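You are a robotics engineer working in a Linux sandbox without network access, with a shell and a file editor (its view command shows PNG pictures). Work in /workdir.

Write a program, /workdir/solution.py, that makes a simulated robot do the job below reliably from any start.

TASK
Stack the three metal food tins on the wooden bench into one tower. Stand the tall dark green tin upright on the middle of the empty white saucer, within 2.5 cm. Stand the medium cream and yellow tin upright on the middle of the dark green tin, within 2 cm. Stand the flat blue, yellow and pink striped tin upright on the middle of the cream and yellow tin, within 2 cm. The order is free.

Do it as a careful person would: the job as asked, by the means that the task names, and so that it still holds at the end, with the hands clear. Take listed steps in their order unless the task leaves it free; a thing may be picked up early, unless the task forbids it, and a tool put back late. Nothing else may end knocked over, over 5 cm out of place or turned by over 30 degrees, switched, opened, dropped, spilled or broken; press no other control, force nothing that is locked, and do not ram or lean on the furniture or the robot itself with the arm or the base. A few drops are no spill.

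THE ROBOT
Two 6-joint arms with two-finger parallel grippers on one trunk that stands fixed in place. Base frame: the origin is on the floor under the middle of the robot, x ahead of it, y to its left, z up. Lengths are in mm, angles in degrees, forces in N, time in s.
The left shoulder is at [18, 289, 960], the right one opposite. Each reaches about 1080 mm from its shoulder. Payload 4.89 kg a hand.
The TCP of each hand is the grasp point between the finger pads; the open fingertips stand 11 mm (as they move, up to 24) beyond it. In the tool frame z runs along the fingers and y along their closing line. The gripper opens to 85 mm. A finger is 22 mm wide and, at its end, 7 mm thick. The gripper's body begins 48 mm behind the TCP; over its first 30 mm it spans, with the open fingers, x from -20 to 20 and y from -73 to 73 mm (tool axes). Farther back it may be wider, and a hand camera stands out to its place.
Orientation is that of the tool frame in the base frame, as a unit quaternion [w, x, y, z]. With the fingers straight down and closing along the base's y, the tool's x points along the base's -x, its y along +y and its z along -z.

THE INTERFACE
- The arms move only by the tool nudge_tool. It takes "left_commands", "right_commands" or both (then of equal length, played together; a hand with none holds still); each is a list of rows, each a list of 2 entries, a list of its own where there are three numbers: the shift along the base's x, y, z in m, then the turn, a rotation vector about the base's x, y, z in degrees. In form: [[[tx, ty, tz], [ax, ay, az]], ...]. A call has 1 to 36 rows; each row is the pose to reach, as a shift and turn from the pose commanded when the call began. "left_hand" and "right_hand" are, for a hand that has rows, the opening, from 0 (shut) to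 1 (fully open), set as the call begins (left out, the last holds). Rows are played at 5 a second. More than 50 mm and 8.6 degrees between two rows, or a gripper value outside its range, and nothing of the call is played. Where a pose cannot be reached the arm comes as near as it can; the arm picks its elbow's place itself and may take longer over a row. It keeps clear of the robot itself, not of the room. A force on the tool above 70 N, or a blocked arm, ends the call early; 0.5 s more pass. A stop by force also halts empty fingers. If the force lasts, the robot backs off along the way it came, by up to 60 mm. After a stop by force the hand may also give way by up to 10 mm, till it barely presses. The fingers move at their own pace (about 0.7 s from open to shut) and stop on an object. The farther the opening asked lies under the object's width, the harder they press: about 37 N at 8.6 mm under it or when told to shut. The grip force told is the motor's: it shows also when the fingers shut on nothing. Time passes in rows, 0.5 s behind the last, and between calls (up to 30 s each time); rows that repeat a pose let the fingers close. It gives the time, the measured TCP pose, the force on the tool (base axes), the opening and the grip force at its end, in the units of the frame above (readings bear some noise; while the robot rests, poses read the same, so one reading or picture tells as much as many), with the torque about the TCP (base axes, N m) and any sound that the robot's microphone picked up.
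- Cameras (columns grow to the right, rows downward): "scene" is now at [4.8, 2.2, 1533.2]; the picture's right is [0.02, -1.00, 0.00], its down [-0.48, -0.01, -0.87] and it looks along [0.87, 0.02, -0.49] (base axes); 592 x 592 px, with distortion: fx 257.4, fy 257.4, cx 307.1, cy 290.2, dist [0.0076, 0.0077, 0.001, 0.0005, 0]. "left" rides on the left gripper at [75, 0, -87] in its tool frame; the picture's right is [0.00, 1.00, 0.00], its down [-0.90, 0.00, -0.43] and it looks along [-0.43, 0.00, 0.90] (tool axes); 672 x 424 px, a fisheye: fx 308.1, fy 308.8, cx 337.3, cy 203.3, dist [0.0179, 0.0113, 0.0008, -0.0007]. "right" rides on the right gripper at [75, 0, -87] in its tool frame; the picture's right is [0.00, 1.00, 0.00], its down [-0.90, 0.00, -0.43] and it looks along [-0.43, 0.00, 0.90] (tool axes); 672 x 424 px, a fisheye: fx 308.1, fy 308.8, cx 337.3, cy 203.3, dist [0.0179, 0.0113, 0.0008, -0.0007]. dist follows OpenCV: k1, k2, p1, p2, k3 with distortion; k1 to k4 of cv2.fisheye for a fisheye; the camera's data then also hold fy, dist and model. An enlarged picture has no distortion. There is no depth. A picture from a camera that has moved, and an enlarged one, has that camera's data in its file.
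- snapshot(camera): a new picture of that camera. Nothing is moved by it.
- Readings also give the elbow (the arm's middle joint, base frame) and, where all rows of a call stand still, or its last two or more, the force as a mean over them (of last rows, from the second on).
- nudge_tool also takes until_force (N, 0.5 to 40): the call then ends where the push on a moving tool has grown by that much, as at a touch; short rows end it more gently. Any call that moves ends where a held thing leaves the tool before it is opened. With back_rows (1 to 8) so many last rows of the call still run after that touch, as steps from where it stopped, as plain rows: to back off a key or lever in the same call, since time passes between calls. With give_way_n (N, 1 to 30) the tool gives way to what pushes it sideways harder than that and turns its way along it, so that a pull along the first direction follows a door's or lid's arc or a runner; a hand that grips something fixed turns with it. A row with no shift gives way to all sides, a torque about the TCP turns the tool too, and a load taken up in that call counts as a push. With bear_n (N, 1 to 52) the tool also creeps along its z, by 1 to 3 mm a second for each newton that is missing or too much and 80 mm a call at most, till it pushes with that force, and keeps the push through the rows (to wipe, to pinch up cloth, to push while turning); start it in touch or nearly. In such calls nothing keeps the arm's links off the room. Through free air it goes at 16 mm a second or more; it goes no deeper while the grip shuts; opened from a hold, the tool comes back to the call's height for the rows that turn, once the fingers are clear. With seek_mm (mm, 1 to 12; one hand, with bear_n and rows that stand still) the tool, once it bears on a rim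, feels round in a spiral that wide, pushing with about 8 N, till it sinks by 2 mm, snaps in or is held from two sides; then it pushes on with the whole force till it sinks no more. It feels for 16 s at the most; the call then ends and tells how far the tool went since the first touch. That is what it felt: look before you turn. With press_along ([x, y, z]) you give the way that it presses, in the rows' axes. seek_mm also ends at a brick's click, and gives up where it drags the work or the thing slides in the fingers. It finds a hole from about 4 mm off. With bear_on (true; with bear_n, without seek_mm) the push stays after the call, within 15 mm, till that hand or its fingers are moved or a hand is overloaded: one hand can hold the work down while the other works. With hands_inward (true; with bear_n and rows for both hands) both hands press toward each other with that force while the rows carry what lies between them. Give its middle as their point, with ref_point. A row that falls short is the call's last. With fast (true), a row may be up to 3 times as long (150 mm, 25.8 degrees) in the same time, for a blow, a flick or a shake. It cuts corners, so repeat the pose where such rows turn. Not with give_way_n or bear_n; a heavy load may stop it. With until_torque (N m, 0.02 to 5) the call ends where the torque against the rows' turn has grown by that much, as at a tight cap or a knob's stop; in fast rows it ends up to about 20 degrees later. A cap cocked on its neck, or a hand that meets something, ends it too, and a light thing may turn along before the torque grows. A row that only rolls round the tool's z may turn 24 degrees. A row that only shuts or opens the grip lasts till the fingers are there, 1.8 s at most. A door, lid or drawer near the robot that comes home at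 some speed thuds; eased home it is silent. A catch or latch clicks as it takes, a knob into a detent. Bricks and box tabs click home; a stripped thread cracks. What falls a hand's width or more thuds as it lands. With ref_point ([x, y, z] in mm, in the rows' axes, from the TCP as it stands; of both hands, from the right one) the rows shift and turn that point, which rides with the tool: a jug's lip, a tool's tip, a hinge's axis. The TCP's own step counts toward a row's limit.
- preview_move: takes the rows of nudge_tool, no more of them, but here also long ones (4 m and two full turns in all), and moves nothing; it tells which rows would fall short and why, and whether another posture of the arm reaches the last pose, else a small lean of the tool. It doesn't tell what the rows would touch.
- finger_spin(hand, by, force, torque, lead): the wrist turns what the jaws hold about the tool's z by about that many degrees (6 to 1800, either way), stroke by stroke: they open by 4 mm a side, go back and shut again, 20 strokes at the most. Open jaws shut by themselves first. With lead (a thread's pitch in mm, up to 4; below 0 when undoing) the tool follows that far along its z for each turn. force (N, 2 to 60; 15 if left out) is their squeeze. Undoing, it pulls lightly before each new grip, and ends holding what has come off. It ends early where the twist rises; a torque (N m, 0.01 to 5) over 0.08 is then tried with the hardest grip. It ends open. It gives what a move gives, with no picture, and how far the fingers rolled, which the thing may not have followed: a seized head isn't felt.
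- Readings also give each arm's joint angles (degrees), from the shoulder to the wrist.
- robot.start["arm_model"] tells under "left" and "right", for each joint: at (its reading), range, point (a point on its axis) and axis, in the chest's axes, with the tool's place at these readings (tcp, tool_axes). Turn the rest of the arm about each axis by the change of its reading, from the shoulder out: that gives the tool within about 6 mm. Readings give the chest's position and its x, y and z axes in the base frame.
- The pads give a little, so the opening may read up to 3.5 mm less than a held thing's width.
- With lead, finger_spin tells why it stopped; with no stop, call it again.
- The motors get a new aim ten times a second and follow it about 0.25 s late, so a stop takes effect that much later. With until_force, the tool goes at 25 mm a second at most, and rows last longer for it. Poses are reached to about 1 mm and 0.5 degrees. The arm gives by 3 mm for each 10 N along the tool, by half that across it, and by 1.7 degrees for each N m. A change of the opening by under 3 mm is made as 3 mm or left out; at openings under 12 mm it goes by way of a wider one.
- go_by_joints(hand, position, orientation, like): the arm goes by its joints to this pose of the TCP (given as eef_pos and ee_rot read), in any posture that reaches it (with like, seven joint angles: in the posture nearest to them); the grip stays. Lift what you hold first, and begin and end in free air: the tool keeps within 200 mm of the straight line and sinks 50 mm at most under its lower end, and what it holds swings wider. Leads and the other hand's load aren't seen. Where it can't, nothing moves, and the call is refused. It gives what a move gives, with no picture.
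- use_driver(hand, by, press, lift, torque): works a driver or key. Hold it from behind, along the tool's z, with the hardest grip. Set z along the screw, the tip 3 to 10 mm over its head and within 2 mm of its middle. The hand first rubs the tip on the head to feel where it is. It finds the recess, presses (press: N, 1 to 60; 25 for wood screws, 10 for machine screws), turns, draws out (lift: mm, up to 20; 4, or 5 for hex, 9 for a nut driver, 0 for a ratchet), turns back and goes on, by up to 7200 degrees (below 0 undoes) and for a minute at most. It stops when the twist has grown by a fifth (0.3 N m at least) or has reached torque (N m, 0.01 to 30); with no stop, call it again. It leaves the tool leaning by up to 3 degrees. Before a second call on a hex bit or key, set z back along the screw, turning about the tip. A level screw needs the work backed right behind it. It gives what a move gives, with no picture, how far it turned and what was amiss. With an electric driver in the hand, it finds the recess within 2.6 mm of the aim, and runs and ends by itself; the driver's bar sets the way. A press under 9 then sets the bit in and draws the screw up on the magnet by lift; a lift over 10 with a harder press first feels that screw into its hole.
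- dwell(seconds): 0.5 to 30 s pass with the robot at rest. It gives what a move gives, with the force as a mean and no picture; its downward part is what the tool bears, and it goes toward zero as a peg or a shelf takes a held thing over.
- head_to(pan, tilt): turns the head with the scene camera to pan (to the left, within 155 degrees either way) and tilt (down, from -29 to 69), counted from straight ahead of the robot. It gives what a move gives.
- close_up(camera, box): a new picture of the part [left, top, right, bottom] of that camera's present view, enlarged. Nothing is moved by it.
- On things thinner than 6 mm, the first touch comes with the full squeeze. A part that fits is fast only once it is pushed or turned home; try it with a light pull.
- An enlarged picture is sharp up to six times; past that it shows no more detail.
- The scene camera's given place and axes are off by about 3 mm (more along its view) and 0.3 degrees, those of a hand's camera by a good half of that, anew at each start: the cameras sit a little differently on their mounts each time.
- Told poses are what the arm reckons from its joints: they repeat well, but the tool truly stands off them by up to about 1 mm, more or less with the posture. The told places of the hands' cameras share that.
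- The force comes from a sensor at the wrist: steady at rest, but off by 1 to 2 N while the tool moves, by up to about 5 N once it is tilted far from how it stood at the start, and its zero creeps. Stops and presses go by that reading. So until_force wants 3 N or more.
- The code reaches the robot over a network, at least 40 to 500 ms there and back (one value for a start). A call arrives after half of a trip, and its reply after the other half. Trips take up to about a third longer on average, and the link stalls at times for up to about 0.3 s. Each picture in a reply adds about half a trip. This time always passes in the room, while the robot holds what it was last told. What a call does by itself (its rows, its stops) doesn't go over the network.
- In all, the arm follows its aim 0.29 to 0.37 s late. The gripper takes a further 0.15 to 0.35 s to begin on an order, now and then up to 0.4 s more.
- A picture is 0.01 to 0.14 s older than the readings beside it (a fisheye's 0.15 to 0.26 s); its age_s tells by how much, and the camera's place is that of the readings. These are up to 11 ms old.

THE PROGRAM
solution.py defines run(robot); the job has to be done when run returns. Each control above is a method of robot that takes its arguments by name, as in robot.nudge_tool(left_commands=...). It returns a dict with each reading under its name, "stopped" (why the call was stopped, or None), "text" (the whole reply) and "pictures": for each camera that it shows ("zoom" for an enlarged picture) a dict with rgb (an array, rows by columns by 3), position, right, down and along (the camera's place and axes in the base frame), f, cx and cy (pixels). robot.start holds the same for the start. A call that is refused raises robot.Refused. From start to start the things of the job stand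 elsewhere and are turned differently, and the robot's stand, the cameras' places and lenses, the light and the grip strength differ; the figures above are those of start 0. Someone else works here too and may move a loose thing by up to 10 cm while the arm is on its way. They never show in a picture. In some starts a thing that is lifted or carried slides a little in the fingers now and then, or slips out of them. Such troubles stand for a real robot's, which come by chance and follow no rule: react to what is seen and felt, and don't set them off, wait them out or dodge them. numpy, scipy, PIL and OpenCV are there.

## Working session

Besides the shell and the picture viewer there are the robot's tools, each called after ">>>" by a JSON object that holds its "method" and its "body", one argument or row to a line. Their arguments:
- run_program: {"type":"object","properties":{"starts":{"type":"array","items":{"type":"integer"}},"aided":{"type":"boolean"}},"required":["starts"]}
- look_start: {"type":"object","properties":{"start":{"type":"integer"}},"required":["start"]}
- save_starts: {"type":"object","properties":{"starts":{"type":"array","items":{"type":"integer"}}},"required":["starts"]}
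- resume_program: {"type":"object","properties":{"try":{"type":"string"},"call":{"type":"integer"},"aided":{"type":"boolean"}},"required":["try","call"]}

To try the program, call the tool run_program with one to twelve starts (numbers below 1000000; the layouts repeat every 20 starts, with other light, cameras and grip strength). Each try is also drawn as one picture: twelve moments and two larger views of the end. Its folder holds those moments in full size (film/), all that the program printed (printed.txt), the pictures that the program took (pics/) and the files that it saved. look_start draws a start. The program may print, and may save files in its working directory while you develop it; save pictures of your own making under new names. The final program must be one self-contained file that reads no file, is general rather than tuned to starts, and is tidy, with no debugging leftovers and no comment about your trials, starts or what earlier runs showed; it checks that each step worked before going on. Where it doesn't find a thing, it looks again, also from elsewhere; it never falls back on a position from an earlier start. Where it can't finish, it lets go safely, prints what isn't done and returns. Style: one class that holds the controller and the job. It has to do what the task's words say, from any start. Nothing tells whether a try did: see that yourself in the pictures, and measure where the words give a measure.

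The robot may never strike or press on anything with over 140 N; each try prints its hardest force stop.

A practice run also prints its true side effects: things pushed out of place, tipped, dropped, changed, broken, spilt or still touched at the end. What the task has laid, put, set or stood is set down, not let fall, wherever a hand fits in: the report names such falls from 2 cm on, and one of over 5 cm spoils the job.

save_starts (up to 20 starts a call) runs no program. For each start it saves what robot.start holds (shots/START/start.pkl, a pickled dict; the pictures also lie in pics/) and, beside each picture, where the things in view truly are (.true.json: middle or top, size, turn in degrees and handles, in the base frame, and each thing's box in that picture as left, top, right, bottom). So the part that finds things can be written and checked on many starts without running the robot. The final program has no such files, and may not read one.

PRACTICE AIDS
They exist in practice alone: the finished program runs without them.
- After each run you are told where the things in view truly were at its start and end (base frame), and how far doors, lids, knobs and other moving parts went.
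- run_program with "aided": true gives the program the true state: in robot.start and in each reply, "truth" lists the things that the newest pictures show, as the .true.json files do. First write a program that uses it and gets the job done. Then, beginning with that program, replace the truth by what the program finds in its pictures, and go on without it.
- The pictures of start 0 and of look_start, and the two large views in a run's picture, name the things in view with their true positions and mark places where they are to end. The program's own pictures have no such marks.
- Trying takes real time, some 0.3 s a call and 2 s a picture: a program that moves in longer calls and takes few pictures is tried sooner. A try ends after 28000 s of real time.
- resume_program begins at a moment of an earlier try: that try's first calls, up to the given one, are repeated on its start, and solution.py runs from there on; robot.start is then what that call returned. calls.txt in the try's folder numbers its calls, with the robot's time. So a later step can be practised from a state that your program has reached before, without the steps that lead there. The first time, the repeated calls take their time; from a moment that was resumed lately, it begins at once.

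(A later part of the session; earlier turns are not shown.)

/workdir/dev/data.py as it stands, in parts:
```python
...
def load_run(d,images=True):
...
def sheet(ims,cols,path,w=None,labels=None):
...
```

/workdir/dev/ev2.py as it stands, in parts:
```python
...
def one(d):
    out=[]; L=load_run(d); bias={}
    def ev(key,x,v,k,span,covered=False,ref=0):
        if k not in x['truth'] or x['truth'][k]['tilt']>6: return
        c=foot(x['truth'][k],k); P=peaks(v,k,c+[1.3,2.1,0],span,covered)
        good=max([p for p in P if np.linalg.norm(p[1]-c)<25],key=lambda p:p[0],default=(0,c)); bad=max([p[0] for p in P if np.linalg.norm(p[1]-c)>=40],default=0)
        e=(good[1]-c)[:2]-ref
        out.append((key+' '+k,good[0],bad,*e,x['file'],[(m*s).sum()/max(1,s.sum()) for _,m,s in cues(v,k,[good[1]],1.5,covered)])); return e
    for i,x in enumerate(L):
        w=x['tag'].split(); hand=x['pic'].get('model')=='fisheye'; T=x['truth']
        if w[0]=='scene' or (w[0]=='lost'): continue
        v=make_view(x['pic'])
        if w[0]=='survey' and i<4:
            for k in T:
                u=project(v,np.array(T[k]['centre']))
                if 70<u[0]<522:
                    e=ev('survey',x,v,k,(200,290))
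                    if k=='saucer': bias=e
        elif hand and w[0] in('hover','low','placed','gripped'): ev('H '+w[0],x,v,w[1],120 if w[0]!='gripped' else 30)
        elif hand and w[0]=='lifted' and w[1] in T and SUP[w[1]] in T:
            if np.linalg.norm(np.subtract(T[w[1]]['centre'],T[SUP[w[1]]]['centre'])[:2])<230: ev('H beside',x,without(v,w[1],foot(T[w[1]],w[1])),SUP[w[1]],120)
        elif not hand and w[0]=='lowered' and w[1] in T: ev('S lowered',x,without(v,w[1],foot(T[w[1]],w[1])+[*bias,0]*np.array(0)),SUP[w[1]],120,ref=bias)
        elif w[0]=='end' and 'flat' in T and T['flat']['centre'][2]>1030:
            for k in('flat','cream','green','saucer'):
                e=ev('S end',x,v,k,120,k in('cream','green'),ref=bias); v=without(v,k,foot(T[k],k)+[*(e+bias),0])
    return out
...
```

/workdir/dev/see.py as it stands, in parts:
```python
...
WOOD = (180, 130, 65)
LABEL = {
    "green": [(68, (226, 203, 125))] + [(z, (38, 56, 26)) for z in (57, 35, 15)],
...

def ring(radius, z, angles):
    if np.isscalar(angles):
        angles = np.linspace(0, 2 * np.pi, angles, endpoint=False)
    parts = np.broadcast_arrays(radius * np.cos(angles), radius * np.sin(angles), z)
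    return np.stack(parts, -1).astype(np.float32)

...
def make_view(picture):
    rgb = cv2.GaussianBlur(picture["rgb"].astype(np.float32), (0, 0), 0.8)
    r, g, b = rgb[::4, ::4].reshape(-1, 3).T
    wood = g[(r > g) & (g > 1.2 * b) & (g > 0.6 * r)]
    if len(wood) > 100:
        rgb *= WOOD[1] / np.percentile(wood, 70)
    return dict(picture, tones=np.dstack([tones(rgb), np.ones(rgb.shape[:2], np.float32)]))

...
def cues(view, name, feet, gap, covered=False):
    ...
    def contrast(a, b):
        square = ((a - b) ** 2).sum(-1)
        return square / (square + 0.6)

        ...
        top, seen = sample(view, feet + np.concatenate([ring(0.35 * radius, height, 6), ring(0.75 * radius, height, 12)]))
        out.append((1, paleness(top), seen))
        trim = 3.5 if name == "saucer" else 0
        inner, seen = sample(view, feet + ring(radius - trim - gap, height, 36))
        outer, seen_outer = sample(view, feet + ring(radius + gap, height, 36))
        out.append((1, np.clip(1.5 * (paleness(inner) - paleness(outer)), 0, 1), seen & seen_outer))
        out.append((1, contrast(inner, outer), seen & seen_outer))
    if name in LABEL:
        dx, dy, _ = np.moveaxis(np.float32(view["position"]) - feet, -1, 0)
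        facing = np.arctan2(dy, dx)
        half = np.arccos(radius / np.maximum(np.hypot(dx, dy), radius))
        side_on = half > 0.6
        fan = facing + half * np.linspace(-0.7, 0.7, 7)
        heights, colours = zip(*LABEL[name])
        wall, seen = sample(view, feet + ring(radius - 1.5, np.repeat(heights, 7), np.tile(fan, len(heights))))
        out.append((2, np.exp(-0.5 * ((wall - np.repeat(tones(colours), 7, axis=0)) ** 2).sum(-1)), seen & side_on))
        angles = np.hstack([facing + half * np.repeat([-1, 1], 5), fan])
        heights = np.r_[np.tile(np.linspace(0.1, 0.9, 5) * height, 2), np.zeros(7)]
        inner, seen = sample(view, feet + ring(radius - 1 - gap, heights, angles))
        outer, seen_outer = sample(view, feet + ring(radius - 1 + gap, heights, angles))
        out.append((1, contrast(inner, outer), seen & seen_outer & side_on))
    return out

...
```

```bash
cd /workdir/dev; python3 - <<'E'
s=open('see.py').read()
a=s.index('LABEL = {'); b=s.index('def ring')
s=s[:a]+'''CREAM, GREEN, BROWN = (190, 172, 120), (44, 60, 30), (108, 59, 20)
YELLOW, PINK, BLUE = (158, 121, 35), (142, 97, 59), (51, 44, 38)
LABEL = {
    "green": {7: CREAM, 13: GREEN, 16: GREEN, 41: GREEN, 58: GREEN, 64: CREAM, 73: CREAM},
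    "cream": {11: CREAM, 28: CREAM, 43: CREAM, 48: BROWN, 54: BROWN},
    "flat": {12: PINK, 18: YELLOW, 22: YELLOW, 29: BLUE},
}

'''+s[b:]
s=s.replace("heights, colours = zip(*LABEL[name])","heights, colours = zip(*LABEL[name].items())")
s=s.replace("dx, dy, _ = np","dx, dy, dz = np").replace("        side_on = half > 0.6\n","        side_on = float(np.clip(np.mean((np.hypot(dx, dy) - radius) / dz), 0.1, 1))\n")
s=s.replace("out.append((2, np.exp","out.append((2 * side_on, np.exp").replace("seen & side_on))","seen))").replace("out.append((1, contrast(inner, outer), seen & seen_outer & side_on))","out.append((side_on, contrast(inner, outer), seen & seen_outer))")
open('see.py','w').write(s)
s=open('ev2.py').read()
s=s.replace("e=ev('S end',x,v,k,120,k in('cream','green'),ref=bias)","cov=k in('cream','green'); ev('S end nomask',x,make_view(x['pic']),k,40,cov,ref=bias); e=ev('S end',x,v,k,40 if cov else 120,cov,ref=bias)")
s=s.replace("if k not in x['truth'] or x['truth'][k]['tilt']>6: return","""if k not in x['truth'] or x['truth'][k]['tilt']>6: return
        if 'start3/' in x['file'] and 'green' not in x['tag'] and x['tag']!='survey': return
        if key[0]=='H' and key!='H beside' and np.linalg.norm(np.subtract(x['truth'][k]['centre'],x['state'][x['file'].split('_')[-1][:-4]+'_eef_pos'])[:2])>8: return
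        if key=='H beside' and (x['truth'][k]['foot_top_z'][1]>x['truth'][x['tag'].split()[1]]['foot_top_z'][0]): return""")
s=s.replace("bias={}","bias=0")
open('ev2.py','w').write(s)
E
time python3 ev2.py
```

```text
H beside cream     n= 9 good 0.64/0.68 bad 0.51 gap 0.16 err mean [ 0.7 -3. ] sd [1.8 2.6] max 9.0 min terms [0.68 0.57 0.56 0.59 0.52] 003_start7/pics/080_left.png
H beside green     n=19 good 0.45/0.52 bad 0.44 gap 0.09 err mean [-0.1 -1.1] sd [1.3 2.9] max 9.9 min terms [0.92 0.32 0.38 0.23 0.25] 005_start18/pics/064_left.png
H gripped cream    n=23 good 0.60/0.72 bad 0.00 gap 0.60 err mean [-0.5  0. ] sd [1.5 1.8] max 5.6 min terms [0.75 0.46 0.71 0.38 0.44] 005_start13/pics/050_right.png
H gripped flat     n=25 good 0.50/0.72 bad 0.00 gap 0.50 err mean [ 0.6 -0.8] sd [2.  1.6] max 5.2 min terms [0.67 0.46 0.62 0.3  0.4 ] 005_start13/pics/081_left.png
H gripped green    n=26 good 0.55/0.69 bad 0.00 gap 0.55 err mean [-0.1  0.9] sd [2.2 1.9] max 6.0 min terms [0.83 0.29 0.58 0.27 0.4 ] 003_start9/pics/028_right.png
H hover cream      n=24 good 0.71/0.77 bad 0.46 gap 0.28 err mean [-0.4 -0.4] sd [1.1 1.6] max 3.9 min terms [0.95 0.71 0.69 0.35 0.46] 003_start1/pics/041_right.png
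H hover flat       n=26 good 0.69/0.75 bad 0.45 gap 0.24 err mean [-0.1 -1.3] sd [1.3 1.5] max 3.9 min terms [0.91 0.86 0.77 0.14 0.45] 003_start5/pics/110_left.png
H hover green      n=34 good 0.65/0.71 bad 0.44 gap 0.23 err mean [-0.4  0.5] sd [1.3 1.1] max 3.0 min terms [0.89 0.59 0.64 0.3  0.57] 005_start18/pics/020_right.png
H low cream        n=24 good 0.73/0.79 bad 0.50 gap 0.24 err mean [-0.5 -0.4] sd [1.  1.7] max 4.5 min terms [0.93 0.83 0.73 0.34 0.47] 005_start20/pics/046_right.png
H low flat         n=25 good 0.63/0.78 bad 0.46 gap 0.23 err mean [ 0. -1.] sd [1.4 1.4] max 4.0 min terms [0.87 0.57 0.73 0.28 0.41] 005_start13/pics/077_left.png
H low green        n=26 good 0.57/0.75 bad 0.45 gap 0.22 err mean [-0.4  0.4] sd [1.6 1.2] max 4.7 min terms [0.93 0.46 0.47 0.29 0.27] 003_start9/pics/024_right.png
H placed cream     n=18 good 0.65/0.75 bad 0.49 gap 0.21 err mean [-0.  -0.4] sd [1.3 1.9] max 4.3 min terms [0.94 0.57 0.63 0.33 0.43] 005_start18/pics/078_left.png
H placed flat      n=18 good 0.59/0.70 bad 0.43 gap 0.18 err mean [-0.5 -0.8] sd [1.6 1.3] max 4.0 min terms [0.94 0.67 0.68 0.13 0.57] 005_start19/pics/124_left.png
H placed green     n=21 good 0.55/0.65 bad 0.48 gap 0.12 err mean [ 0.2 -0.1] sd [1.8 1.5] max 4.5 min terms [0.97 0.47 0.51 0.27 0.27] 005_start15/pics/045_right.png
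S end cream        n=19 good 0.62/0.72 bad 0.54 gap 0.10 err mean [7.3 1. ] sd [9.  1.9] max 24.4 min terms [0.65 0.57] 003_start10/pics/140_zoom.png
S end flat         n=19 good 0.58/0.66 bad 0.42 gap 0.18 err mean [1.4 0.4] sd [2.3 0.8] max 8.6 min terms [0.84 0.39 0.52 0.46 0.59] 005_start16/pics/111_zoom.png
S end green        n=19 good 0.52/0.63 bad 0.62 gap -0.02 err mean [1.9 0.6] sd [1.3 0.5] max 4.1 min terms [0.59 0.35] 003_start9/pics/108_zoom.png
S end nomask cream n=19 good 0.58/0.70 bad 0.46 gap 0.23 err mean [1.1 0.3] sd [2.1 0.6] max 4.5 min terms [0.65 0.52] 003_start10/pics/140_zoom.png
S end nomask flat  n=19 good 0.58/0.66 bad 0.33 gap 0.28 err mean [1.4 0.4] sd [2.3 0.8] max 8.6 min terms [0.84 0.39 0.52 0.46 0.59] 005_start16/pics/111_zoom.png
S end nomask green n=19 good 0.53/0.63 bad 0.47 gap 0.12 err mean [1.8 0.6] sd [1.3 0.4] max 4.1 min terms [0.6  0.35] 003_start9/pics/108_zoom.png
S end nomask saucer n=19 good 0.66/0.69 bad 0.39 gap 0.28 err mean [-1.7 -0.1] sd [1.6 0.9] max 5.1 min terms [0.49 0.72 0.75] 003_start10/pics/140_zoom.png
S end saucer       n=19 good 0.78/0.83 bad 0.34 gap 0.46 err mean [-2.7 -0.4] sd [1.5 0.8] max 5.2 min terms [0.82 0.91 0.87] 003_start9/pics/108_zoom.png
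S lowered cream    n=19 good 0.63/0.74 bad 0.49 gap 0.17 err mean [2.2 0.1] sd [2.4 0.9] max 6.7 min terms [0.56 0.67 0.69 0.6  0.43] 003_start10/pics/132_zoom.png
S lowered green    n=20 good 0.59/0.67 bad 0.50 gap 0.12 err mean [3.2 0.3] sd [1.8 1. ] max 7.3 min terms [0.63 0.52 0.61 0.54 0.42] 005_start18/pics/073_zoom.png
S lowered saucer   n=22 good 0.81/0.84 bad 0.46 gap 0.37 err mean [-0.9  0.1] sd [0.9 0.5] max 3.0 min terms [0.79 0.95 0.89] 003_start8/pics/038_zoom.png
survey cream       n=22 good 0.71/0.76 bad 0.55 gap 0.22 err mean [-2.5 -0.5] sd [4.  4.4] max 13.6 min terms [0.9  0.88 0.77 0.64 0.47] 003_start5/pics/007_zoom.png
survey flat        n=23 good 0.62/0.69 bad 0.43 gap 0.25 err mean [-1.  -1.6] sd [4.6 4.1] max 15.7 min terms [0.85 0.61 0.64 0.58 0.41] 003_start5/pics/006_zoom.png
survey green       n=22 good 0.69/0.74 bad 0.52 gap 0.21 err mean [-2.8  0.2] sd [4.2 5.2] max 14.3 min terms [0.87 0.67 0.73 0.64 0.55] 003_start9/pics/008_zoom.png
survey saucer      n=22 good 0.86/0.90 bad 0.76 gap 0.15 err mean [-4.6 -1.5] sd [4.2 4.1] max 16.5 min terms [0.99 0.91 0.84] 003_start5/pics/007_zoom.png
real	0m22.051s
user	0m39.184s
sys	0m1.360s
```

```bash
cd /workdir/dev; cat > v9.py <<'E'
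from data import *; from see import *
ims=[]
for s in ('003_start1','003_start5','005_start13','003_start6'):
  for x in [x for x in load_run('../runs/'+s) if x['tag']=='survey'][:3]:
    v=make_view(x['pic']); t=v['tones'][...,:3]; p=t[::4,::4].reshape(-1,3); w=(p[:,1]>.3)&(p[:,1]<3)&(p[:,2]>1.2); p=p[w]; wood=np.median(p[p[:,0]>np.percentile(p[:,0],40)],0)
    d=t-wood; sh=np.maximum(-d[...,0],0)
    bare=(d[...,0]>-2.2)&(d[...,0]<.6)&(d[...,1]>-.4)&(d[...,1]<.6+.5*sh)&(np.abs(d[...,2])<.42+.15*sh)
    im=x['pic']['rgb'].copy(); im[~bare]=im[~bare]//2+np.uint8([0,0,127]); ims.append(im[60:500])
sheet(ims,3,'/tmp/a.jpg',w=480)
E
python3 v9.py
```

```text
(no output)
```

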